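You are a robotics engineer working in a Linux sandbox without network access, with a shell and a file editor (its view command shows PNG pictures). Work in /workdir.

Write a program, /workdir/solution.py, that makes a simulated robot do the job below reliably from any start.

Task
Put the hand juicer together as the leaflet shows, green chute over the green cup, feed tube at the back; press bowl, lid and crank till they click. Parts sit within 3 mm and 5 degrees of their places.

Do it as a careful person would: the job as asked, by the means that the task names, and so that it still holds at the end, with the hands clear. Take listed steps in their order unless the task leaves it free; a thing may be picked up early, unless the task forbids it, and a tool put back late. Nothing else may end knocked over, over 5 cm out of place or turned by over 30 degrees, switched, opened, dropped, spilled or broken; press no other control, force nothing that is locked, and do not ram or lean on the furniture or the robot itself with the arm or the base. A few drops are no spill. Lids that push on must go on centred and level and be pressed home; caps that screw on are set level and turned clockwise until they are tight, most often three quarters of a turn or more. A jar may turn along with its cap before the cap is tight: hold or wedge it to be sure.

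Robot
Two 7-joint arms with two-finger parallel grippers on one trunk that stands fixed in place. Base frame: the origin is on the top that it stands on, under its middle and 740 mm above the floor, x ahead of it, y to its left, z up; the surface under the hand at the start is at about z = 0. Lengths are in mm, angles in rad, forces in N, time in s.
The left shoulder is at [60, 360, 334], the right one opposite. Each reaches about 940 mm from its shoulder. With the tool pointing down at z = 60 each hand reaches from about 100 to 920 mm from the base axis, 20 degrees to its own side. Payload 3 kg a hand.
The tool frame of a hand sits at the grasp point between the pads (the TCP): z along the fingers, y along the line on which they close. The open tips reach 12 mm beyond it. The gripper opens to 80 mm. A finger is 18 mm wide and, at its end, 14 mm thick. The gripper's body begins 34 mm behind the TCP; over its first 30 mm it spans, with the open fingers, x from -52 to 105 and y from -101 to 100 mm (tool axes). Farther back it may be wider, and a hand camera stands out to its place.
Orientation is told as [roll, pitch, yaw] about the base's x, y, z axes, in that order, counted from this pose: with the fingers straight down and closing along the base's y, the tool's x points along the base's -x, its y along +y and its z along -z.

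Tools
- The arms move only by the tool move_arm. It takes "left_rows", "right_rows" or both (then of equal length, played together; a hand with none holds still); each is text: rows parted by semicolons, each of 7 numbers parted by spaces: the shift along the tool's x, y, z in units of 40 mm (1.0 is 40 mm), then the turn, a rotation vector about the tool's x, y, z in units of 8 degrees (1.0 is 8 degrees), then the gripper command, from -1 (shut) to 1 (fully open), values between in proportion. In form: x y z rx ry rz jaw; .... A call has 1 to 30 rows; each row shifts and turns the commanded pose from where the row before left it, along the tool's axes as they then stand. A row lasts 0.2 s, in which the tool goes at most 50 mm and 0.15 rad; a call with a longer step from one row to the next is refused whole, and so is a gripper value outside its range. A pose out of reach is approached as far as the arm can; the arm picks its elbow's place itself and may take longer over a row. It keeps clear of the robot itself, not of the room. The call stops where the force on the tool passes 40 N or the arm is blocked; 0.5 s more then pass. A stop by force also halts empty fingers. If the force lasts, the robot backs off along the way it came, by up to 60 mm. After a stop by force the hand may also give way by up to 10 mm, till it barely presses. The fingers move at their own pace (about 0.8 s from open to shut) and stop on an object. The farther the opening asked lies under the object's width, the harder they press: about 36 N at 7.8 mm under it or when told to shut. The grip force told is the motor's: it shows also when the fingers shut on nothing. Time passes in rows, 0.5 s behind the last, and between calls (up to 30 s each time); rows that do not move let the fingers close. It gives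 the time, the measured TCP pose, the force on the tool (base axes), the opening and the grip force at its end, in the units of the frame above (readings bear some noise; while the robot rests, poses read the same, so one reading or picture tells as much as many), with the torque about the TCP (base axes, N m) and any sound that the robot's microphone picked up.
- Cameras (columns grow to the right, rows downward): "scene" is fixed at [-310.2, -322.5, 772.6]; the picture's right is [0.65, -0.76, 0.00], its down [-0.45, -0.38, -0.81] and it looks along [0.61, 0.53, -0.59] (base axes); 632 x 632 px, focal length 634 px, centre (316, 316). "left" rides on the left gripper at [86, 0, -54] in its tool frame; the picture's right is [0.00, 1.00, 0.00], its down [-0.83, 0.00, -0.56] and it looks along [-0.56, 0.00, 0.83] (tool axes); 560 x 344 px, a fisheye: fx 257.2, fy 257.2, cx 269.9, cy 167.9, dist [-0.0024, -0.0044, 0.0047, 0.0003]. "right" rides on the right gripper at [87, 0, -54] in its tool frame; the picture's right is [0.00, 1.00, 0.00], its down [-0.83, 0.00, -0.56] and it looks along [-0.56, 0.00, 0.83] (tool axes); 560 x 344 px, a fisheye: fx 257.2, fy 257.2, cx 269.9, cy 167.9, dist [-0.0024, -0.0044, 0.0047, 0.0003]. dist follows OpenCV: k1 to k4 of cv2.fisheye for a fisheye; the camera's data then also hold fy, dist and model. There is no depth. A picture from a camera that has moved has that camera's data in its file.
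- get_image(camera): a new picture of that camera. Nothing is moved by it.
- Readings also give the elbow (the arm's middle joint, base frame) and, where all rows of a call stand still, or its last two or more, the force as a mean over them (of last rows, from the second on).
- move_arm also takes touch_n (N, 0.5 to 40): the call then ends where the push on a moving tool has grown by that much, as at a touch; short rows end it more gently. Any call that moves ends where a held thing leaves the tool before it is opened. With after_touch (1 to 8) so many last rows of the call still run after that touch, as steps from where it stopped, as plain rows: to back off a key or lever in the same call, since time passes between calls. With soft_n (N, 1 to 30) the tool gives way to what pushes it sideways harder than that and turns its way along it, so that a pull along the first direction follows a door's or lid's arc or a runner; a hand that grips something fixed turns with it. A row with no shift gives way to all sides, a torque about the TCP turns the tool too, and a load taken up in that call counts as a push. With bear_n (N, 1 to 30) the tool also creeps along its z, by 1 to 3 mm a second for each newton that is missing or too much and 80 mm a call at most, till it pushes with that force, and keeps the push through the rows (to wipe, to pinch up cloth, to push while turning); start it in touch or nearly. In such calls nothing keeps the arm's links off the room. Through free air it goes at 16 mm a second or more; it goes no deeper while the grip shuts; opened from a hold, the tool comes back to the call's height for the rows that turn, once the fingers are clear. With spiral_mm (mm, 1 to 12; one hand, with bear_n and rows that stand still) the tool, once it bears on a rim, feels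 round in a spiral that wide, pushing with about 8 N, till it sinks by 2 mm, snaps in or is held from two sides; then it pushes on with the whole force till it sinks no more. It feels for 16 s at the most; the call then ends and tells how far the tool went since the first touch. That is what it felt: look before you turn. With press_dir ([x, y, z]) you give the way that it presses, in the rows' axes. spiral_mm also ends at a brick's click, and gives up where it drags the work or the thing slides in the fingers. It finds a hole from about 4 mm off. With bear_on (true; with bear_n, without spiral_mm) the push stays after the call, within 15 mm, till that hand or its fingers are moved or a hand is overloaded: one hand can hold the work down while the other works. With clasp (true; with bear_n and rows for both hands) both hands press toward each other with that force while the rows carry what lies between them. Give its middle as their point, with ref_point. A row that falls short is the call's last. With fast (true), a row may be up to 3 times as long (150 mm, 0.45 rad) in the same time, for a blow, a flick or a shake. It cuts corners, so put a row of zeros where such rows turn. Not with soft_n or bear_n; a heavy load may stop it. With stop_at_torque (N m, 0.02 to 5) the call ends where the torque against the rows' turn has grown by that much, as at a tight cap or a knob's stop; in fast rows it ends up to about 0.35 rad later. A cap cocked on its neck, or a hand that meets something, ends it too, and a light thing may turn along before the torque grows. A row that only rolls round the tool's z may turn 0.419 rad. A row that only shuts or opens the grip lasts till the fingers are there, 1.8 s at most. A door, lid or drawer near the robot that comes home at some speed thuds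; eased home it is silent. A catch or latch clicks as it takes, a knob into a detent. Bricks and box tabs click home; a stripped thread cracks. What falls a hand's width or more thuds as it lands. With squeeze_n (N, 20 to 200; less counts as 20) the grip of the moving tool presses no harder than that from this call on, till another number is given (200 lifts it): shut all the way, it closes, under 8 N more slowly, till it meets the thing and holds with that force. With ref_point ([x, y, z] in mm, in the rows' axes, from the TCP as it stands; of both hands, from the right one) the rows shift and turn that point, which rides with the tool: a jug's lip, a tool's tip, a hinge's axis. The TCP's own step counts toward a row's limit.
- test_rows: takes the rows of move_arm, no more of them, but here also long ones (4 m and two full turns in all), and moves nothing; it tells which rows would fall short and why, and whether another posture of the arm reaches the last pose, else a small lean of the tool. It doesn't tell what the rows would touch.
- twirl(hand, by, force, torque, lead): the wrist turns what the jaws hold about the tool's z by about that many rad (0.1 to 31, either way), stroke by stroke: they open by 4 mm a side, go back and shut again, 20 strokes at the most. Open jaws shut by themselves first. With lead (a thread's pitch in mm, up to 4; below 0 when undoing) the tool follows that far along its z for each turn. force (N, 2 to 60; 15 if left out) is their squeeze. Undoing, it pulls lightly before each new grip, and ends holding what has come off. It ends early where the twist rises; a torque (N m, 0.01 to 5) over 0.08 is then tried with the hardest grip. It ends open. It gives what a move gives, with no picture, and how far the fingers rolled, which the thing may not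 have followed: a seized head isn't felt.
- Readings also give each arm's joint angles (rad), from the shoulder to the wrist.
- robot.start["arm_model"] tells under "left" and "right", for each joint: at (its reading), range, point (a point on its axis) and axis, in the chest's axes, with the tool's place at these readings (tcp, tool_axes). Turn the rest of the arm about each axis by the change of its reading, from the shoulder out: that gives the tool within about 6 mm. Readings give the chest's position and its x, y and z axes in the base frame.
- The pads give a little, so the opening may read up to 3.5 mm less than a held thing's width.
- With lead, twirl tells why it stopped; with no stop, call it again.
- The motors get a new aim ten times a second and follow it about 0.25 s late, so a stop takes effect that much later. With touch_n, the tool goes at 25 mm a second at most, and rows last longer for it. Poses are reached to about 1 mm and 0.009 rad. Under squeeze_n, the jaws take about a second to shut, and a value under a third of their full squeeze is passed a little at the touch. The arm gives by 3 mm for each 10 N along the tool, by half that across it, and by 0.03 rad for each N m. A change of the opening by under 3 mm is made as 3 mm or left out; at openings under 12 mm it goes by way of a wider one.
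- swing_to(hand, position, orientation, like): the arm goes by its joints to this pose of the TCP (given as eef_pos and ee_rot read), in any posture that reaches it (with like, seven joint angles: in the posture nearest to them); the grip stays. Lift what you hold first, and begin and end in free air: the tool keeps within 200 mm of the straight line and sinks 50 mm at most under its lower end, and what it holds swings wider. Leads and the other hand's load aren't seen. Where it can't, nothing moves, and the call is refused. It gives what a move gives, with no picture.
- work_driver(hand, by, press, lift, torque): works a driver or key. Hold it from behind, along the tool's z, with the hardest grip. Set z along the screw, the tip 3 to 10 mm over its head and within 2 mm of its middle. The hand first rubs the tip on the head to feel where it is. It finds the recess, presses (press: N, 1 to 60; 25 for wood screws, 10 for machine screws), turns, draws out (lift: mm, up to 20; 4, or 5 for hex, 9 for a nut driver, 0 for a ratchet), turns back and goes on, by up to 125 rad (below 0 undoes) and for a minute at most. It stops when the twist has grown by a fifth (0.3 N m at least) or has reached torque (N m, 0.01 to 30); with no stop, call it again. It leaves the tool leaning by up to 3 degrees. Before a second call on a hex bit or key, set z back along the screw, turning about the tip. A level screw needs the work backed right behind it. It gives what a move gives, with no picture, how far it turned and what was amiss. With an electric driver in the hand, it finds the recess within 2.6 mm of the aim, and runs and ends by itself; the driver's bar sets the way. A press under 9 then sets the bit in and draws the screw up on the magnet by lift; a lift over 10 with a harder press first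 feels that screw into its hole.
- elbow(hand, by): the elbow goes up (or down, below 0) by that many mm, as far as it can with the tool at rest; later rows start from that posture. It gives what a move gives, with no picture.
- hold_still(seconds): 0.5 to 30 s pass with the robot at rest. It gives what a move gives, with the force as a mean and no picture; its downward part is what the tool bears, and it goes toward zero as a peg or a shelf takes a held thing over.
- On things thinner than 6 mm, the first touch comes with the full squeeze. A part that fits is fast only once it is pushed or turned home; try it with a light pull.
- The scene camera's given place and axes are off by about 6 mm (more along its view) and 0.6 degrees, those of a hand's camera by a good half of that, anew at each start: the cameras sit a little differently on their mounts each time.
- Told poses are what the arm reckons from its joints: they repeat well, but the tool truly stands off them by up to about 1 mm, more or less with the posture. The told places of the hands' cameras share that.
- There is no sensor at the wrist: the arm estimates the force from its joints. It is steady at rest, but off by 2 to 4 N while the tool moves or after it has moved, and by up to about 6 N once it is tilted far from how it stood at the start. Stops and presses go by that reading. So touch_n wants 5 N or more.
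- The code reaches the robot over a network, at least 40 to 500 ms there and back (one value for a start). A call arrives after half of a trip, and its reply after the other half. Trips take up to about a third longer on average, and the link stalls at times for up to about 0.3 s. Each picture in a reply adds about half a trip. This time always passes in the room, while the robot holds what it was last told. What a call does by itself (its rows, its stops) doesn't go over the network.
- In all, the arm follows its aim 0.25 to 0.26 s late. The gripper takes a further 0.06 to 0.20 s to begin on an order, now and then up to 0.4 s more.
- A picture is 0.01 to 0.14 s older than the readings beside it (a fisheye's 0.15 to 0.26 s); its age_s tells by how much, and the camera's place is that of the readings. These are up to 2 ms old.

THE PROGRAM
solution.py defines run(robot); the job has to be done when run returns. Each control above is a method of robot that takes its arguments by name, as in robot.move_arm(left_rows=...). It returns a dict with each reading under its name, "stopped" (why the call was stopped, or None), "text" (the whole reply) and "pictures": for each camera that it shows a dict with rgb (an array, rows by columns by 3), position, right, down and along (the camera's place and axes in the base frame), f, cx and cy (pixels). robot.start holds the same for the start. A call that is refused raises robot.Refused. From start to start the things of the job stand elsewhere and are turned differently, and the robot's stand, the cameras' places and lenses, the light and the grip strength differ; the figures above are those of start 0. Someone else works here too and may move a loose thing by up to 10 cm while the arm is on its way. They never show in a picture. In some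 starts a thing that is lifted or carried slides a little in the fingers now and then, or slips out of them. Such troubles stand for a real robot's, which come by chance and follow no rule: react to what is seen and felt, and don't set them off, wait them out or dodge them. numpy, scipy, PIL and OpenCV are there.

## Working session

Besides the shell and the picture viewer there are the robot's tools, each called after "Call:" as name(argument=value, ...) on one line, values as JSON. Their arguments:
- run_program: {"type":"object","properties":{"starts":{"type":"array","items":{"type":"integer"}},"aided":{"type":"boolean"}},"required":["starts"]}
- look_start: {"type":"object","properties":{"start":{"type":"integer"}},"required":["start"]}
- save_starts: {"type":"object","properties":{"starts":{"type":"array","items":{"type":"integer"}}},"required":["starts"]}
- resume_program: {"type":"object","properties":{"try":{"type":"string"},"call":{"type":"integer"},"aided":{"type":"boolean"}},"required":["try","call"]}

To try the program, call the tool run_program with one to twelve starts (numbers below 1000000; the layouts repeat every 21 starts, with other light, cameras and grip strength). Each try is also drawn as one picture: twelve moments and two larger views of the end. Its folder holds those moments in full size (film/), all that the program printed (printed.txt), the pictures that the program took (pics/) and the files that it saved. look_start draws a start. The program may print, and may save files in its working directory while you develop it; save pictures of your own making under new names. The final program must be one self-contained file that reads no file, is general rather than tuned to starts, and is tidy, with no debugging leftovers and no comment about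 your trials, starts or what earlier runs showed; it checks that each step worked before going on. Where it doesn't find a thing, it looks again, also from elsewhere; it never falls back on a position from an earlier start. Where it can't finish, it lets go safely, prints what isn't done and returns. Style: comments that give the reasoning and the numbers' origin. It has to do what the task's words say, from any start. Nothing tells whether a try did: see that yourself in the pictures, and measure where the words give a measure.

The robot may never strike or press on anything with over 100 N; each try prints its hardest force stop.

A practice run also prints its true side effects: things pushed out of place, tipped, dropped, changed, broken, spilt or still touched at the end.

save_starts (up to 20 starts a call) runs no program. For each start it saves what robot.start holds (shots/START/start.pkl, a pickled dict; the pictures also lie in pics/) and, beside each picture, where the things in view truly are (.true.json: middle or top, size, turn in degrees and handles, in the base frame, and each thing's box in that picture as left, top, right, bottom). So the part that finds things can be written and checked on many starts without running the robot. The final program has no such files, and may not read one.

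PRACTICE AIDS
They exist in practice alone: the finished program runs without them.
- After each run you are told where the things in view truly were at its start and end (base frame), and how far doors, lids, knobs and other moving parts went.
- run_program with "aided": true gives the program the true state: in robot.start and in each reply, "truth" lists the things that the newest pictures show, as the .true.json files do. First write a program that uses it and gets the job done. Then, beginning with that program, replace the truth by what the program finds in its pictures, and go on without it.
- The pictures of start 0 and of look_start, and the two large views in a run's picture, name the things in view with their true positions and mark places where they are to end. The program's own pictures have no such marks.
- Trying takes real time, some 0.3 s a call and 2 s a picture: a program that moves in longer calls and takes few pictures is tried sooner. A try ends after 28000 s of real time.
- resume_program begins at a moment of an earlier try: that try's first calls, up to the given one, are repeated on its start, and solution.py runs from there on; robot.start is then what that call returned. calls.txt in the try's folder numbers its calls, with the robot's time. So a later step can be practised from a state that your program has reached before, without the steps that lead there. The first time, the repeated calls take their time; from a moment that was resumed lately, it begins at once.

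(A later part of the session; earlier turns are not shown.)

View /workdir/tmp/a.png

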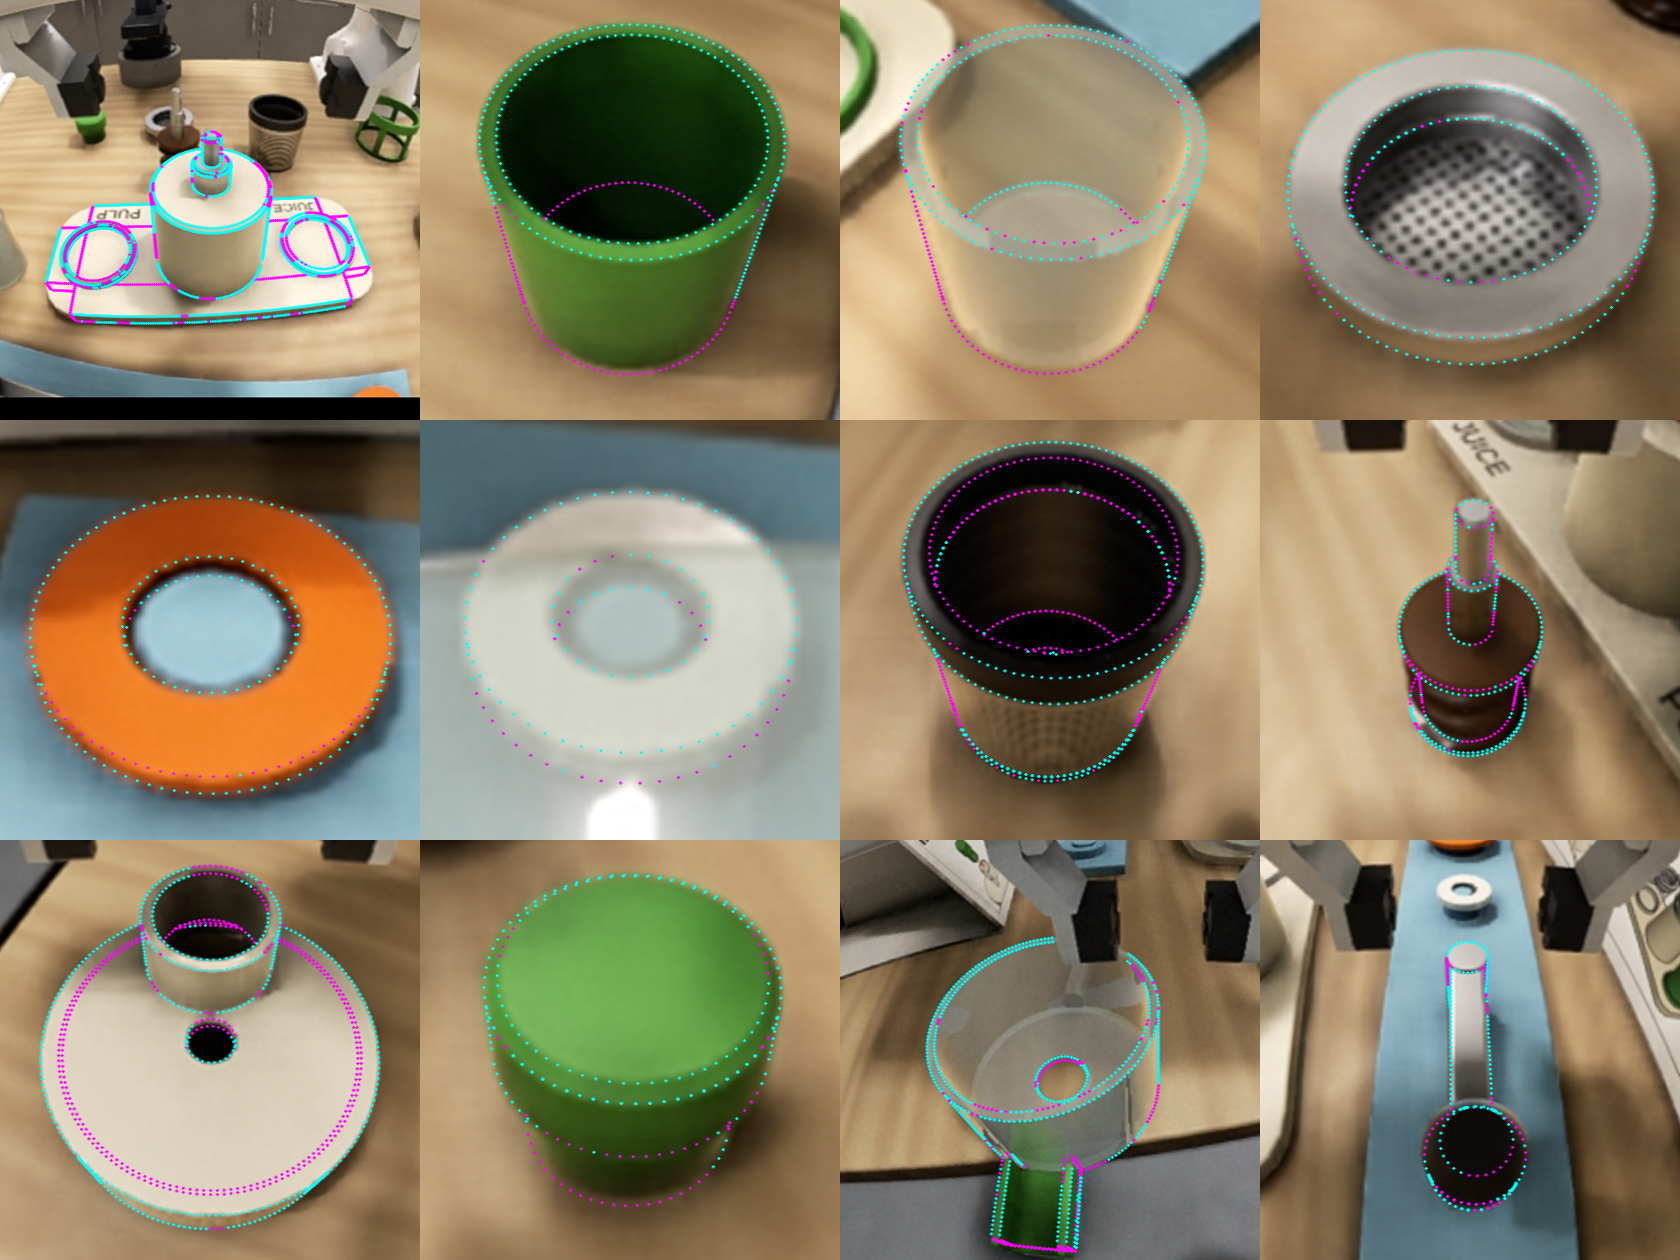

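```bash
cd /workdir; ls; wc -l src/*.py *.py; cat src/a_head.py
```

```text
__pycache__
build.py
devlib.py
dv.py
lib.py
mont.py
pics
runs
rz.py
shots
solution.py
src
start0
tmp
vis.py
   98 src/a_head.py
  138 src/b_shapes.py
   47 src/c_models.py
  249 src/d_view.py
    5 build.py
   69 devlib.py
   22 dv.py
  530 lib.py
   13 mont.py
   17 rz.py
   56 solution.py
   76 vis.py
 1320 total
"""Puts the hand juicer together in the leaflet's order.

Every part is a small model of tubes and boxes. The models' edges are fitted to the hand cameras'
pictures, which gives the parts' poses on the table, in the fingers and on the juicer, and corrects
the cameras' mounts. Each part is then taken with a grasp that is clear of its surroundings at both
ends, lowered by feel, and checked in a picture before the next one is fetched.

Lengths are in mm, angles in rad, forces in N. A pose is a 4 x 4 matrix.
"""
import itertools

import cv2
import numpy as np
from scipy import ndimage
from scipy.spatial.transform import Rotation

UP = np.array([0.0, 0.0, 1.0])
HANDS = ("left", "right")


# ---------------------------------------------------------------------------------------------
# Poses

def pose(place=(0, 0, 0), turn=(0, 0, 0)):
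    """A pose from a place and a rotation vector."""
    result = np.eye(4)
    result[:3, :3] = cv2.Rodrigues(np.array(turn, float))[0]
    result[:3, 3] = place
    return result


def yawed(angle, place=(0, 0, 0)):
    return pose(place, (0, 0, angle))


def inverse(frame):
    return np.linalg.inv(frame)


def apply(frame, points):
    """Points given in a frame (or in each of many frames), told in that frame's parent."""
    turned = np.asarray(points, float) @ np.swapaxes(frame[..., :3, :3], -1, -2)
    return turned + (frame[:3, 3] if frame.ndim == 2 else frame[..., None, :3, 3])


def shifted(frame, by):
    """The same pose moved along the base's axes."""
    result = frame.copy()
    result[..., :3, 3] += by
    return result


def rotvec(frame):
    return Rotation.from_matrix(frame[..., :3, :3]).as_rotvec()


def yaw_of(frame):
    return np.arctan2(frame[1, 0] - frame[0, 1], frame[0, 0] + frame[1, 1])


def tilt_of(frame):
    return np.arccos(np.clip(frame[..., 2, 2], -1, 1))


def wrap(angle):
    return (angle + np.pi) % (2 * np.pi) - np.pi


def length(vectors):
    return np.linalg.norm(vectors, axis=-1)


def unit(vectors):
    return vectors / (length(vectors)[..., None] + 1e-9)


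def heading(angle):
    return np.stack([np.cos(angle), np.sin(angle), np.zeros_like(angle, float)], -1)


def spread(low, high, step):
    """Evenly spaced values from low to high, no farther apart than step."""
    return np.linspace(low, high, int(np.ceil(abs(high - low) / step)) + 1)


def lattice(*axes):
    return np.stack(np.meshgrid(*axes, indexing="ij"), -1).reshape(-1, len(axes))


# The tool with its fingers straight down, closing along the base's y.
FINGERS_DOWN = pose(turn=(0, np.pi, 0))


def tool_at(place, yaw, pitch=0.0):
    """A tool pose. Its camera is behind it, seen along yaw, and a positive pitch lifts the camera."""
    return yawed(yaw, place) @ pose(turn=(0, pitch, 0)) @ FINGERS_DOWN
```

```bash
cd /workdir; cat src/b_shapes.py; cat src/c_models.py
```

```text
# ---------------------------------------------------------------------------------------------
# Shapes

# Edges are sampled this far apart: about 4 px at the nearest that the hand cameras get.
EDGE_STEP = 1.6
# Solids are shrunk by this much when sight lines are tested, so that they don't hide their own edges.
SKIN = 0.25


def slab(start, way, low, high):
    """The stretch of the lines start + t * way, t in 0..1, that lies between low and high."""
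    way = np.where(np.abs(way) < 1e-9, 1e-9, way)
    first, second = (low - start) / way, (high - start) / way
    return np.maximum(np.minimum(first, second), 0), np.minimum(np.maximum(first, second), 1)


class Tube:
    """A cylinder or cone about its frame's z, hollow if bore (the inner radius) is given."""

    def __init__(self, colour, radius, foot, top, bore=0.0, top_radius=None, frame=None):
        self.colour, self.foot, self.top, self.bore = colour, foot, top, bore
        self.radii = np.array([radius, top_radius or radius], float)
        self.frame = np.eye(4) if frame is None else frame

    def circles(self):
        """(radius, height, side of the wall, side of the end face) of each circular edge."""
        outer = [(self.radii[0], self.foot, 1, -1), (self.radii[1], self.top, 1, 1)]
        inner = [(self.bore, self.foot, -1, -1), (self.bore, self.top, -1, 1)]
        return outer + (inner if self.bore else [])

    def edges(self):
        """Points, tangents and the normals of the two faces that meet there."""
        for radius, height, wall, end in self.circles():
            out = heading(spread(0, 2 * np.pi, min(EDGE_STEP / radius, 0.4))[1:])
            yield radius * out + height * UP, np.cross(UP, out), wall * out, end * UP + 0 * out

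    def flanks(self, eye):
        """Points and tangents of the two lines along which the wall turns away from the eye."""
        heights = spread(self.foot, self.top, EDGE_STEP)[1:-1]
        slope = (self.radii[1] - self.radii[0]) / (self.top - self.foot)
        share = (self.radii[0] + slope * (eye[2] - self.foot)) / (np.hypot(eye[0], eye[1]) + 1e-9)
        if abs(share) < 1:
            radii = self.radii[0] + slope * (heights - self.foot)
            for side in (-1, 1):
                out = heading(np.arctan2(eye[1], eye[0]) + side * np.arccos(share))
                points = radii[:, None] * out + heights[:, None] * UP
                yield points, unit(UP + slope * out) + 0 * points

    def blocks(self, points, eye, skin):
        """Which of the sight lines from the points to the eye pass through this solid."""
        way = eye - points
        enter, leave = slab(points[:, 2], way[:, 2], self.foot + skin, self.top - skin)
        flat, along = points[:, :2], way[:, :2]
        nearest = np.clip(-(flat * along).sum(1) / ((along ** 2).sum(1) + 1e-9), enter, leave)
        steps = np.stack([enter, nearest, leave])
        radii = length(flat + steps[..., None] * along)
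        walls = np.interp(points[:, 2] + steps * way[:, 2], (self.foot, self.top), self.radii)
        return (enter < leave) & (radii < walls - skin).any(0) & (radii.max(0) > self.bore + skin * np.sign(self.bore))

    def surface(self, step):
        """Points and normals on the wall and the end faces."""
        rings = [(np.interp(z, (self.foot, self.top), self.radii), z, 1, 0)
                 for z in spread(self.foot, self.top, step / 2)[1::2]]
        for radius, height, end in ((self.radii[0], self.foot, -1), (self.radii[1], self.top, 1)):
            rings += [(r, height, 0, end) for r in spread(self.bore, radius, step / 2)[1::2]]
        for radius, height, wall, end in rings:
            out = heading(spread(0, 2 * np.pi, min(step / radius, 1.0))[1:])
            yield radius * out + height * UP, wall * out + end * UP


class Box:
    def __init__(self, colour, xs, ys, zs, frame=None):
        self.colour = colour
        self.limits = np.array([xs, ys, zs], float)
        self.frame = np.eye(4) if frame is None else frame

    def edges(self):
        axes = np.eye(3)
        for along, sides in itertools.product(range(3), itertools.product((0, 1), repeat=2)):
            others = [(along + 1) % 3, (along + 2) % 3]
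            points = spread(*self.limits[along], EDGE_STEP)[1:-1, None] * axes[along]
            points[:, others] = self.limits[others, sides]
            normals = [(2 * side - 1) * axes[other] + 0 * points for other, side in zip(others, sides)]
            yield points, axes[along] + 0 * points, *normals

    def flanks(self, eye):
        return ()

    def blocks(self, points, eye, skin):
        enter, leave = slab(points, eye - points, self.limits[:, 0] + skin, self.limits[:, 1] - skin)
        return enter.max(1) < leave.min(1)

    def surface(self, step):
        for axis, side in itertools.product(range(3), (0, 1)):
            points = lattice(*[[limits[side]] if k == axis else spread(*limits, step / 2)[1::2]
                               for k, limits in enumerate(self.limits)])
            yield points, (2 * side - 1) * np.eye(3)[axis] + 0 * points


class Shape:
    """A rigid thing made of solids."""

    def __init__(self, *solids):
        self.solids = solids
        self.inverses = [inverse(solid.frame) for solid in solids]
        self.sharp = [np.vstack(column) for column in zip(*[
            (apply(solid.frame, points), *(v @ solid.frame[:3, :3].T for v in vectors))
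            for solid in solids for points, *vectors in solid.edges()])]
        patches = [(apply(solid.frame, points), normals @ solid.frame[:3, :3].T, [solid.colour] * len(points))
                   for solid in solids for points, normals in solid.surface(6)]
        self.skin, self.normals, self.colours = (np.concatenate(column) for column in zip(*patches))
        self.points = np.vstack([self.skin, self.sharp[0][::3]])
        self.low, self.high = self.points.min(0), self.points.max(0)
        self.middle = (self.low + self.high) / 2
        self.reach = length(self.points - self.middle).max()

    def hides(self, points, eye, skin=SKIN):
        """Which points (in this shape's frame) it hides from the eye. Clear plastic hides too, since
        it bends what is seen through it."""
        hidden = np.zeros(len(points), bool)
        for solid, into in zip(self.solids, self.inverses):
            hidden |= solid.blocks(apply(into, points), apply(into, eye), skin)
        return hidden

    def outline(self, eye):
        """Points and tangents of the edges that show from the eye, and which lie against the background."""
        points, tangents, first, second = self.sharp
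        sight = eye - points
        facing = ((first * sight).sum(1) > 0).astype(int) + ((second * sight).sum(1) > 0)
        pieces = [(points[facing > 0], tangents[facing > 0], facing[facing > 0] == 1)]
        for solid, into in zip(self.solids, self.inverses):
            for line, along in solid.flanks(apply(into, eye)):
                pieces.append((apply(solid.frame, line), along @ solid.frame[:3, :3].T, np.ones(len(line), bool)))
        points, tangents, against = (np.concatenate(column) for column in zip(*pieces))
        shows = ~self.hides(points, eye)
        return points[shows], tangents[shows], against[shows]


def rounded_plate(colour, half_x, half_y, corner, top):
    posts = [Tube(colour, corner, 0, top, frame=pose((x * (half_x - corner), y * (half_y - corner), 0)))
             for x in (-1, 1) for y in (-1, 1)]
    return [Box(colour, (-half_x, half_x), (corner - half_y, half_y - corner), (0, top)),
            Box(colour, (corner - half_x, half_x - corner), (-half_y, half_y), (0, top)), *posts]


def cup(colour):
    return Shape(Tube(colour, D.get('cup_r0',25), 0, D.get('cup_z',52), bore=D.get('cup_b',24), top_radius=D.get('cup_r',27)), Tube(colour, 24, 0.5, 3))

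D = {}
def build():
  g=D.get
  CUP_REACH = g('cupx',86)
  return {
    "stand": Shape(Box("cream", (-100, 100), (-52, 52), (0, 12)), Box("cream", (-125, 125), (-27, 27), (0, 12)),
                   Tube("cream", g('col_r0',40), 12, g('col_z1',80), top_radius=g('col_r1',36)), Tube("cream", g('col_r1',36), g('col_z1',80), g('col_z',82), top_radius=g('col_r2',34.3)),
                   Tube("steel", g('boss_r',11), 82, g('boss_z1',96.5)), Tube("steel", g('boss_r',11), g('boss_z1',96.5), g('boss_z',98), top_radius=g('boss_r2',9.5)),
                   Tube("steel", g('pin_r',5), 98, g('pin_z1',114.5)), Tube("steel", g('pin_r',5), g('pin_z1',114.5), g('pin_z',116), top_radius=g('pin_r2',3.4)),
                   Tube("green", g('cr_r',30), 12, g('cr_z',16), bore=g('cr_b',26.3), frame=pose((CUP_REACH, 0, 0))),
                   Tube("steel", g('cr_r',30), 12, g('cr_z',16), bore=g('cr_b',26.3), frame=pose((-CUP_REACH, 0, 0)))),
    "clear cup": cup("clear"),
    "green cup": cup("green"),
    "sieve": Shape(Tube("steel", g('sv_r',28.5), g('sv_z0',10), g('sv_z',18), bore=g('sv_b',19.5)), Tube("steel", g('sv_r0',21), 0, g('sv_z0',10), bore=g('sv_b',19.5)), Tube("steel", 20, 0, 4)),
    "ring": Shape(Tube("orange", g('rg_r',23.8), 0, g('rg_z',4), bore=g('rg_b',11.6))),
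    "bowl": Shape(Tube("clear", g('bw_r',42), 0, g('bw_z',46), bore=g('bw_b',39)), Tube("clear", 40, 0, g('bw_f',3), bore=g('bw_h',11.6)),
                  Box("green", (g('ch_x0',41), g('ch_x',72)), (-g('ch_y',13), g('ch_y',13)), (g('ch_z0',3), g('ch_z1',6))),
                  Box("green", (g('ch_x0',41), g('ch_x',72)), (g('ch_yi',10), g('ch_y',13)), (g('ch_z0',3), g('ch_z',18))),
                  Box("green", (g('ch_x0',41), g('ch_x',72)), (-g('ch_y',13), -g('ch_yi',10)), (g('ch_z0',3), g('ch_z',18))),
                  Tube("steel", g('sp_r',5), 42, g('sp_x',72), frame=pose((0, 0, g('sp_z',10)), (0, -np.pi / 2, 0)))),
    "cage": Shape(Tube("green", g('cg_r',38), 0, g('cg_z1',6), bore=g('cg_b',33)), Tube("green", g('cg_r',38), g('cg_z2',44), g('cg_z',52), bore=g('cg_b',33))),
    "strainer": Shape(Tube("black", g('st_r',29), g('st_z0',52), g('st_z',62), bore=g('st_b',24)), Tube("steel", g('st_r0',25), 3, g('st_z0',52), bore=g('st_b',24), top_radius=g('st_r1',27.5)),
                      Tube("black", g('st_r0',25), 0, 3, bore=12)),
    "auger": Shape(Tube("brown", g('au_r',19.5), g('au_z0',47), g('au_z',50)), Tube("brown", g('au_c',15.5), 3, g('au_z0',47)), Tube("brown", g('au_r',19.5), 0, g('au_f',3)),
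                   Tube("steel", g('sh_r',6), g('au_z',50), g('sh_z',75)), Tube("steel", g('ap_r',4), g('sh_z',75), g('ap_z',95))),
    "washer": Shape(Tube("white", g('wa_r',14), 0, g('wa_z',4.5), bore=g('wa_b',6.6))),
    "lid": Shape(Tube("cream", g('ld_r',46), 0, g('ld_z',32), bore=40), Tube("cream", 41, 28, g('ld_z',32), bore=g('ld_h',6.6)),
                 Tube("cream", g('tb_r',18.5), g('ld_z',32), g('tb_z',52), bore=g('tb_b',15.3), frame=pose((0, g('tb_y',27), 0)))),
    "pusher": Shape(Tube("green", g('pu_r',18), g('pu_z0',19), g('pu_z1',30.5)), Tube("green", g('pu_r',18), g('pu_z1',30.5), g('pu_z',32), top_radius=g('pu_r2',16.3)), Tube("green", g('pu_s',14.5), 0, g('pu_z0',19))),
    "crank": Shape(Tube("steel", g('hb_r',7.5), 0, g('hb_z',28)), Box("steel", (0, g('ar_x',84)), (-g('ar_y',6), g('ar_y',6)), (g('ar_z0',22), g('ar_z',27))),
                   Tube("black", g('kn_r0',7), g('kn_z0',29), g('kn_z1',40), top_radius=g('kn_r',11), frame=pose((g('kn_x',77), 0, 0))),
                   Tube("black", g('kn_r',11), g('kn_z1',40), g('kn_z2',52), frame=pose((g('kn_x',77), 0, 0))),
                   Tube("black", g('kn_r',11), g('kn_z2',52), g('kn_z',63), top_radius=g('kn_r2',7), frame=pose((g('kn_x',77), 0, 0)))),
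  }
SHAPES = build()
```

```bash
cd /workdir; cat src/d_view.py; cat devlib.py; cat dv.py; cat build.py; cat mont.py
```

```text
def finger_boxes(width):
    """Both fingers at an opening, in the tool's frame: pad and tip, slanted shank, and root."""
    spans = [((0, 14), (-6, 12)), ((6, 21), (-20, -6)), ((4, 26), (-36, -20))]
    return [Box("hand", (-9, 9), sorted(side * (width / 2 + np.array(ys))), zs)
            for side in (-1, 1) for ys, zs in spans]


# The gripper's body, which widens away from the fingers, the box on its back and the camera on its stalk.
BODY_BOXES = [Box("hand", (-20, 20), (-101, 101), (-55, -34)), Box("hand", (-31, 31), (-104, 104), (-105, -55)),
              Box("hand", (-54, -20), (-18, 18), (-88, -48)), Box("hand", (72, 106), (-14, 14), (-78, -42)),
              Box("hand", (25, 80), (-6, 6), (-90, -62))]


# ---------------------------------------------------------------------------------------------
# Pictures

# Brightness and two colour differences: clear plastic differs from the wood mostly in colour.
OPPONENT = np.array([[1 / 3, 1 / 3, 1 / 3], [0.7, -0.7, 0], [0.45, 0.45, -0.9]], np.float32)
# Beyond this many px from the middle the fisheye's picture fades to black.
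LENS_RADIUS = 268


def sample(image, pixels):
    """Bilinear samples of an image at pixel places of any shape."""
    flat = pixels.reshape(-1, 2).astype(np.float32)
    rows = np.resize(flat, (len(flat) // 1024 + 1, 1024, 2))
    values = cv2.remap(image, rows, None, cv2.INTER_LINEAR)
    return values.reshape(-1, *image.shape[2:])[:len(flat)].reshape(*pixels.shape[:-1], *image.shape[2:])


class Mount:
    """Where a hand's camera sits: as told, and the correction that its own pictures call for."""

    def __init__(self):
        self.readings = []
        self.fix = np.eye(4)

    def learn(self, tool, camera):
        self.readings.append(inverse(tool) @ camera)
        mean = np.mean(self.readings, 0)
        self.told = pose(mean[:3, 3], rotvec(mean))


class View:
    """One picture of a hand's camera, with the geometry to look things up in it."""

    def __init__(self, picture, mount, width):
        self.rgb = picture["rgb"]
        self.mount, self.width = mount, width
        axes = np.array([picture["right"], picture["down"], picture["along"]]).T
        self.told = pose(picture["position"], Rotation.from_matrix(axes).as_rotvec())
        self.focal, self.centre = float(picture["f"]), np.array([picture["cx"], picture["cy"]], np.float32)
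        self.lens = [*map(float, picture["dist"][::-1]), 1.0]
        self.hand = finger_boxes(width) + BODY_BOXES[:2]
        smooth = cv2.GaussianBlur(self.rgb.astype(np.float32), (0, 0), 0.7)
        # Slopes count relative to the brightness round about, so that edges in shadow count as much.
        level = cv2.GaussianBlur(smooth.mean(2), (0, 0), 5)[..., None] + 40
        self.slopes = [np.gradient(smooth @ OPPONENT.T, axis=axis) / level for axis in (1, 0)]

    @property
    def camera(self):
        return self.told @ self.mount.fix

    @property
    def tool(self):
        """The tool's pose. The camera's told pose is free of the noise that the tool's reading bears."""
        return self.told @ inverse(self.mount.told)

    def project(self, points):
        into = inverse(self.camera).astype(np.float32)
        local = np.asarray(points, np.float32) @ into[:3, :3].T + into[:3, 3]
        off_axis = np.hypot(local[..., 0], local[..., 1]) + 1e-6
        angle = np.arctan2(off_axis, local[..., 2])
        bent = self.focal * angle * np.polyval(np.float32(self.lens), angle * angle)
        return self.centre + local[..., :2] * (bent / off_axis)[..., None]

    def rays(self, pixels):
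        offset = (pixels - self.centre) / self.focal
        angle = bent = length(offset)
        for _ in range(3):
            angle = bent / np.polyval(self.lens, angle * angle)
        local = np.concatenate([unit(offset) * np.sin(angle)[..., None], np.cos(angle)[..., None]], -1)
        return local @ self.camera[:3, :3].T

    def frames(self, pixels, border=3):
        """Which pixel places lie in the lit part of the picture."""
        size = np.array(self.rgb.shape[1::-1])
        inside = ((pixels > border) & (pixels < size - 1 - border)).all(-1)
        return inside & (length(pixels - size / 2) < LENS_RADIUS)

    def behind_hand(self, points, margin):
        into = inverse(self.tool)
        points, eye = apply(into, points), apply(into, self.camera[:3, 3])
        return np.any([box.blocks(points, eye, -margin) for box in self.hand], 0)

    def shows(self, points, others=()):
        """Which points are in the picture and hidden neither by the hand nor by the other things."""
        shown = self.frames(self.project(points)) & ~self.behind_hand(points, 1.5)
        eye = self.camera[:3, 3]
        for shape, frame in others:
            if shown.any():
                into = inverse(frame)
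                local, local_eye = apply(into, points[shown]), apply(into, eye)
                if length(np.cross(unit(local - local_eye), shape.middle - local_eye)).min() < shape.reach:
                    shown[shown] = ~shape.hides(local, local_eye)
        return shown


# ---------------------------------------------------------------------------------------------
# Fitting shapes to pictures

# The slope (share of the brightness per px) at which an edge counts half; the grain gives a third of it.
HALF_EDGE = 0.02
# A shape's edges err together (light, rounded corners), so this many samples count as one measurement.
SAMPLES_PER_MEASURE = 6


class Trace:
    """A shape's visible edges in one view, and how edge-like the picture is along each one's normal."""

    def __init__(self, view, shape, frame, reach, others=()):
        eye = view.camera[:3, 3]
        points, tangents, against = shape.outline(apply(inverse(frame), eye))
        points, tangents = apply(frame, points), tangents @ frame[:3, :3].T
        self.whole = len(points)
        shown = view.shows(points, others)
        self.points, tangents, self.against = points[shown], tangents[shown], against[shown]
        self.pixels = view.project(self.points)
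        along = view.project(self.points + tangents) - self.pixels
        self.weights = np.minimum(length(along) * EDGE_STEP / 3, 1) * np.where(self.against, 1, 0.6)
        along = unit(along)
        self.normals = along[:, ::-1] * (1, -1)
        # px along the normal for each mm that a point moves in space
        across = unit(np.cross(self.points - eye, tangents))
        self.levers = across * ((view.project(self.points + across) - self.pixels) * self.normals).sum(1)[:, None]
        self.offsets = spread(-reach, reach, 0.5)
        places = self.pixels[:, None] + self.offsets[:, None] * self.normals[:, None]
        by_x, by_y = (sample(slope, places) for slope in view.slopes)
        crossing, running = (length(by_x * way[:, None, :1] + by_y * way[:, None, 1:])
                             for way in (self.normals, along))
        self.slope = crossing
        self.strength = crossing ** 2 / (crossing ** 2 + 4 * running ** 2 + HALF_EDGE ** 2)

    def peaks(self):
        """Where along the normals the edges lie (px, between samples), and how strong they are."""
        before, here, after = self.slope[:, :-2], self.slope[:, 1:-1], self.slope[:, 2:]
        is_peak = (here > before) & (here >= after)
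        between = 0.25 * (after - before) / np.where(is_peak, 2 * here - before - after, 1)
        return self.offsets[1:-1] + between * is_peak, self.strength[:, 1:-1] * is_peak

    def ridges(self, blur):
        """The peaks as a profile again, each spread over about blur px."""
        places, strengths = self.peaks()
        best = np.zeros_like(self.slope)
        span = int(4 * blur) + 1
        padded_places, padded = (np.pad(a, ((0, 0), (span + 1, span + 1))) for a in (places, strengths))
        for start in range(2 * span + 1):
            window = slice(start, start + best.shape[1])
            bell = np.exp(-0.5 * ((padded_places[:, window] - self.offsets) / blur) ** 2)
            best = np.maximum(best, padded[:, window] * bell)
        return best

    def pull(self, moved, blur):
        """For edges moved by so many px: where the picture wants them, and how firmly (0 to 1)."""
        places, strengths = self.peaks()
        votes = strengths * np.exp(-0.5 * ((places - moved[:, None]) / blur) ** 2)
        total = votes.sum(1) + 1e-9
        return (votes * places).sum(1) / total, total / (total + 0.25)

    def by_motion(self, frame):
        """px for each mm and rad that the thing moves along and about the axes of frame."""
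        arms = np.cross(self.points - frame[:3, 3], self.levers)
        return np.hstack([self.levers @ frame[:3, :3], arms @ frame[:3, :3]])

    def support(self):
        return (self.weights * self.ridges(0.9)[:, len(self.offsets) // 2]).sum()


def settle(traces, jacobians, errors, sigmas, blurs):
    """The step of the unknowns that brings the traced edges onto the pictures' edges, and its
    covariance. errors tells how far the unknowns already are from what is expected of them."""
    step = np.zeros(len(sigmas))
    for blur in blurs:
        normal, right = np.diag(sigmas ** -2.0), -errors / sigmas ** 2
        for trace, jacobian in zip(traces, jacobians):
            wanted, firmness = trace.pull(jacobian @ step, blur)
            weighted = jacobian.T * (trace.weights * firmness / (SAMPLES_PER_MEASURE * 0.5 ** 2))
            normal += weighted @ jacobian
            right += weighted @ wanted
        step = np.linalg.solve(normal, right)
    return step, np.linalg.inv(normal)


def moved_by(frame, axes, step):
    """frame after a step (shift and turn) along and about the given axes."""
    return axes @ pose(step[:3], step[3:]) @ inverse(axes) @ frame


class Fit:
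    """The pose of a shape that suits some views best, near an expected pose.

    sigmas are the doubts about that pose along and about the given axes (by default its own).
    With carried, the poses are in the tool's frame. score is the share of the visible edges that the
    pictures bear out, and seen the number of edge samples behind it."""

    def __init__(self, views, shape, frame, sigmas, axes=None, others=(), carried=False):
        sigmas = np.array(sigmas, float)
        axes = frame if axes is None else axes
        bases = [view.tool if carried else np.eye(4) for view in views]

        def trace_all(step, reach):
            placed = moved_by(frame, axes, step)
            pivot = shifted(axes, axes[:3, :3] @ step[:3])
            traces = [Trace(view, shape, base @ placed, reach, others) for view, base in zip(views, bases)]
            return traces, [trace.by_motion(base @ pivot) for trace, base in zip(traces, bases)]

        step = self.search(trace_all, sigmas)
        for blurs in ((1.5, 1.2, 1.0, 1.0), (1.0, 0.8, 0.7, 0.7)):
            more, self.covariance = settle(*trace_all(step, 4), step, sigmas, blurs)
            step = step + more
        traces = trace_all(step, 3)[0]
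        self.step, self.frame = step, moved_by(frame, axes, step)
        self.seen = sum(trace.weights.sum() for trace in traces)
        self.score = sum(trace.support() for trace in traces) / max(self.seen, 20)

    @staticmethod
    def search(trace_all, sigmas):
        """The best of many random steps, drawn ever closer round the best ones so far. Plain descent
        would catch on the wrong edge of a thin wall."""
        traces, jacobians = trace_all(np.zeros(6), 1)
        jacobian = np.vstack(jacobians)
        if not len(jacobian):
            return np.zeros(6)
        reach = np.clip(np.ceil(2.5 * np.percentile(length(jacobian * sigmas), 80)), 4, 40)
        traces = trace_all(np.zeros(6), reach)[0]
        weights = np.concatenate([trace.weights for trace in traces])
        some = slice(None, None, len(weights) // 400 + 1)
        ridges = np.vstack([trace.ridges(1.1) for trace in traces])[some] * weights[some, None]
        ridges[:, [0, -1]] = 0
        random = np.random.default_rng(0)
        best = np.zeros((1, 6))
        for scale in (1.3, 0.5, 0.25, 0.12, 0.06):
            steps = np.vstack([best, random.choice(best, 1200) + random.normal(size=(1200, 6)) * sigmas * scale])
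            columns = np.clip(np.rint(2 * (steps @ jacobian[some].T + reach)), 0, ridges.shape[1] - 1).astype(int)
            scores = ridges[np.arange(len(ridges)), columns].sum(1) / weights[some].sum()
            best = steps[np.argsort(0.002 * ((steps / sigmas) ** 2).sum(1) - scores)[:12]]
        return best[0]


import numpy as np, pickle, time
from scipy.spatial.transform import Rotation as Rot
R0=np.diag([-1.,1.,-1.])
def rot(rpy): return Rot.from_euler('xyz',rpy).as_matrix()@R0
def rpy(R): return Rot.from_matrix(R@R0).as_euler('xyz')
def down(yaw,pitch=0,roll=0): return rot([roll,pitch,yaw])
CAMP=np.array([86,0,-54.]); CAMA=np.array([-0.56,0,0.83]); CAMA/=np.linalg.norm(CAMA)
class Bot:
    def __init__(s,robot):
        s.r=robot; s.last=robot.start; s.jaw={'left':1,'right':1}; s.pics=[]; s.T={}; s.learn(robot.start)
        s.cmd={h:s.pose(h) for h in s.jaw}
        for h in s.jaw:
            if robot.start[h+'_grasp_force']>5: s.jaw[h]=-1
    def pose(s,h): return np.array(s.last[h+'_eef_pos']),rot(s.last[h+'_ee_rot'])
    def rows(s,h,way,step=45,ang=0.14,jaw=None):
        p,R=s.cmd[h]; out=[]
        j=s.jaw[h] if jaw is None else jaw
        for q,Q in way:
            q=np.array(q,float); Q=R if Q is None else Q
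            rv=Rot.from_matrix(R.T@Q).as_rotvec()
            n=int(max(1,np.ceil(np.linalg.norm(q-p)/step),np.ceil(np.linalg.norm(rv)/ang)))
            d=(q-p)/n; dR=Rot.from_rotvec(rv/n).as_matrix()
            for k in range(n):
                out.append(' '.join('%.5f'%v for v in [*(R.T@d/40),*(rv/n/np.radians(8)),j]))
                R=R@dR
            p=q
        s.end=(p,R)
        return out
    def call(s,h,rows,**kw):
        for i in range(0,len(rows),30):
            s.last=s.r.move_arm(**{h+'_rows':';'.join(rows[i:i+30])},**kw)
            if s.last['stopped']: break
        return s.last
    def go(s,h,p,R=None,step=45,ang=0.14,**kw): return s.path(h,[(p,R)],step,ang,**kw)
    def path(s,h,way,step=45,ang=0.14,**kw):
        rows=s.rows(h,way,step,ang); s.call(h,rows,**kw)
        m=s.pose(h); c=s.end
        if s.last['stopped'] or set(kw)&{'soft_n','bear_n'}: s.cmd[h]=(m[0],c[1] if 'soft_n' not in kw and Rot.from_matrix(c[1].T@m[1]).magnitude()<0.03 else m[1])
        else:
            s.cmd[h]=c
            if np.linalg.norm(m[0]-c[0])>6: print('SHORT',m[0],c[0],s.note()); s.cmd[h]=m
        return s.last
    def note(s):
        L=s.last
        return {k:v for k,v in L.items() if not k.startswith(('left_','right_','chest','left joints','right joints')) and not k.startswith('stop') and k not in('text','truth','pictures','clock','stopped')}
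    def grip(s,h,w,n=1,**kw):
        s.jaw[h]=w/40-1
        return s.call(h,['0 0 0 0 0 0 %.4f'%s.jaw[h]]*n,**kw)
    def snap(s,cam,tag=''):
        r=s.r.get_image(camera=cam)
        p=dict(r['pictures'][cam]); p['cam']=cam; p['tag']=tag
        for k in('left','right'):
            p[k+'_pos']=s.last[k+'_eef_pos']; p[k+'_rot']=s.last[k+'_ee_rot']; p[k+'_w']=s.last[k+'_width']
        p['truth']=r.get('truth'); s.learn(r)
        s.pics.append(p); return r
    def view(s,h,P,d,yaw,pitch=0):
        R=down(yaw,pitch); p=np.array(P)-R@(CAMP+CAMA*d)
        return p,R
    def save(s,n='pics.pkl'): pickle.dump(s.pics,open(n,'wb'))
    def show(s,h,tag=''):
        L=s.last
        print(tag,'t',L['clock'],'p',L[h+'_eef_pos'],'r',L[h+'_ee_rot'],'F',L[h+'_ft_force'],'M',L[h+'_moment'],'w',L[h+'_width'],'g',L[h+'_grasp_force'],'stop',(L['stopped'] or '')[:10]+(L['stopped'] or '')[30:60],s.note() or '')
    def learn(s,r):
        for t in r.get('truth') or []: s.T[t['name']]=t
    def at(s,n): return np.array(s.T[n]['centre'],float)
    def yaw(s,n): return np.radians(s.T[n]['yaw'])
def Z(z): return np.array([0,0,z*1.])
def xy(p,z): return np.array([p[0],p[1],z*1.])
def dirv(a): return np.array([np.cos(a),np.sin(a),0])
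import pickle,numpy as np,cv2,build
open('/workdir/lib.py','w').write(build.text())
import lib; from lib import *
from mont import mont
from devlib import rot
np.set_printoptions(suppress=True,linewidth=200,precision=2)
def mkviews(P,mounts):
    V=[]
    for p in P:
        h=p['cam']; v=View(p,mounts[h],p[h+'_w']); T=np.eye(4); T[:3,:3]=rot(p[h+'_rot']); T[:3,3]=p[h+'_pos']
        mounts[h].learn(T,v.told); v.tag=p['tag']; v.h=h; v.truth=p.get('truth'); V.append(v)
    return V
def overlay(v,items,half=None,scale=3,others=(),size=420):
    c=v.project(apply(items[0][1],items[0][0].middle)); d=length(apply(items[0][1],items[0][0].middle)-v.camera[:3,3])
    half=half or min(170,int(items[0][0].reach/d*257*1.05)+6); scale=size/(2*half)
    M=np.array([[-scale,0,scale*(c[0]+half)],[0,-scale,scale*(c[1]+half)]],np.float32)
    im=cv2.warpAffine(v.rgb,M,(size,size),flags=cv2.INTER_CUBIC)
    for s,f in items:
        t=Trace(v,s,f,3,others); g=t.ridges(0.9)[:,len(t.offsets)//2]
        for p,e in zip(t.pixels@M[:,:2].T+M[:,2],g):
            cv2.circle(im,tuple((p*16).astype(int)),14,(0,255,255) if e>0.4 else (255,0,255),-1,cv2.LINE_AA,4)
    return im
import glob,sys
def text(): return ''.join(open(f).read() for f in sorted(glob.glob('/workdir/src/*.py'))).rstrip()+'\n'
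if __name__=='__main__':
    t=text(); open('/workdir/lib.py','w').write(t)
    if len(sys.argv)>1 and sys.argv[1]=='final': open('/workdir/solution.py','w').write(t)
import sys,pickle,numpy as np,cv2
def mont(ims,cols,fn,scale=1,rot=False,labels=None):
    ims=[np.ascontiguousarray(i[::-1,::-1]) if rot else i for i in ims]
    ims=[cv2.resize(i,None,fx=scale,fy=scale,interpolation=cv2.INTER_CUBIC) for i in ims]
    H=max(i.shape[0] for i in ims);W=max(i.shape[1] for i in ims)
    rows=(len(ims)+cols-1)//cols
    out=np.zeros((H*rows,W*cols,3),np.uint8)
    for k,i in enumerate(ims):
        if i.ndim==2: i=np.dstack([i]*3)
        i=i.copy()
        if labels: cv2.putText(i,str(labels[k]),(4,14),0,0.5,(255,255,0),1,cv2.LINE_AA)
        out[k//cols*H:k//cols*H+i.shape[0],k%cols*W:k%cols*W+i.shape[1]]=i
    cv2.imwrite(fn,out[...,::-1])
```

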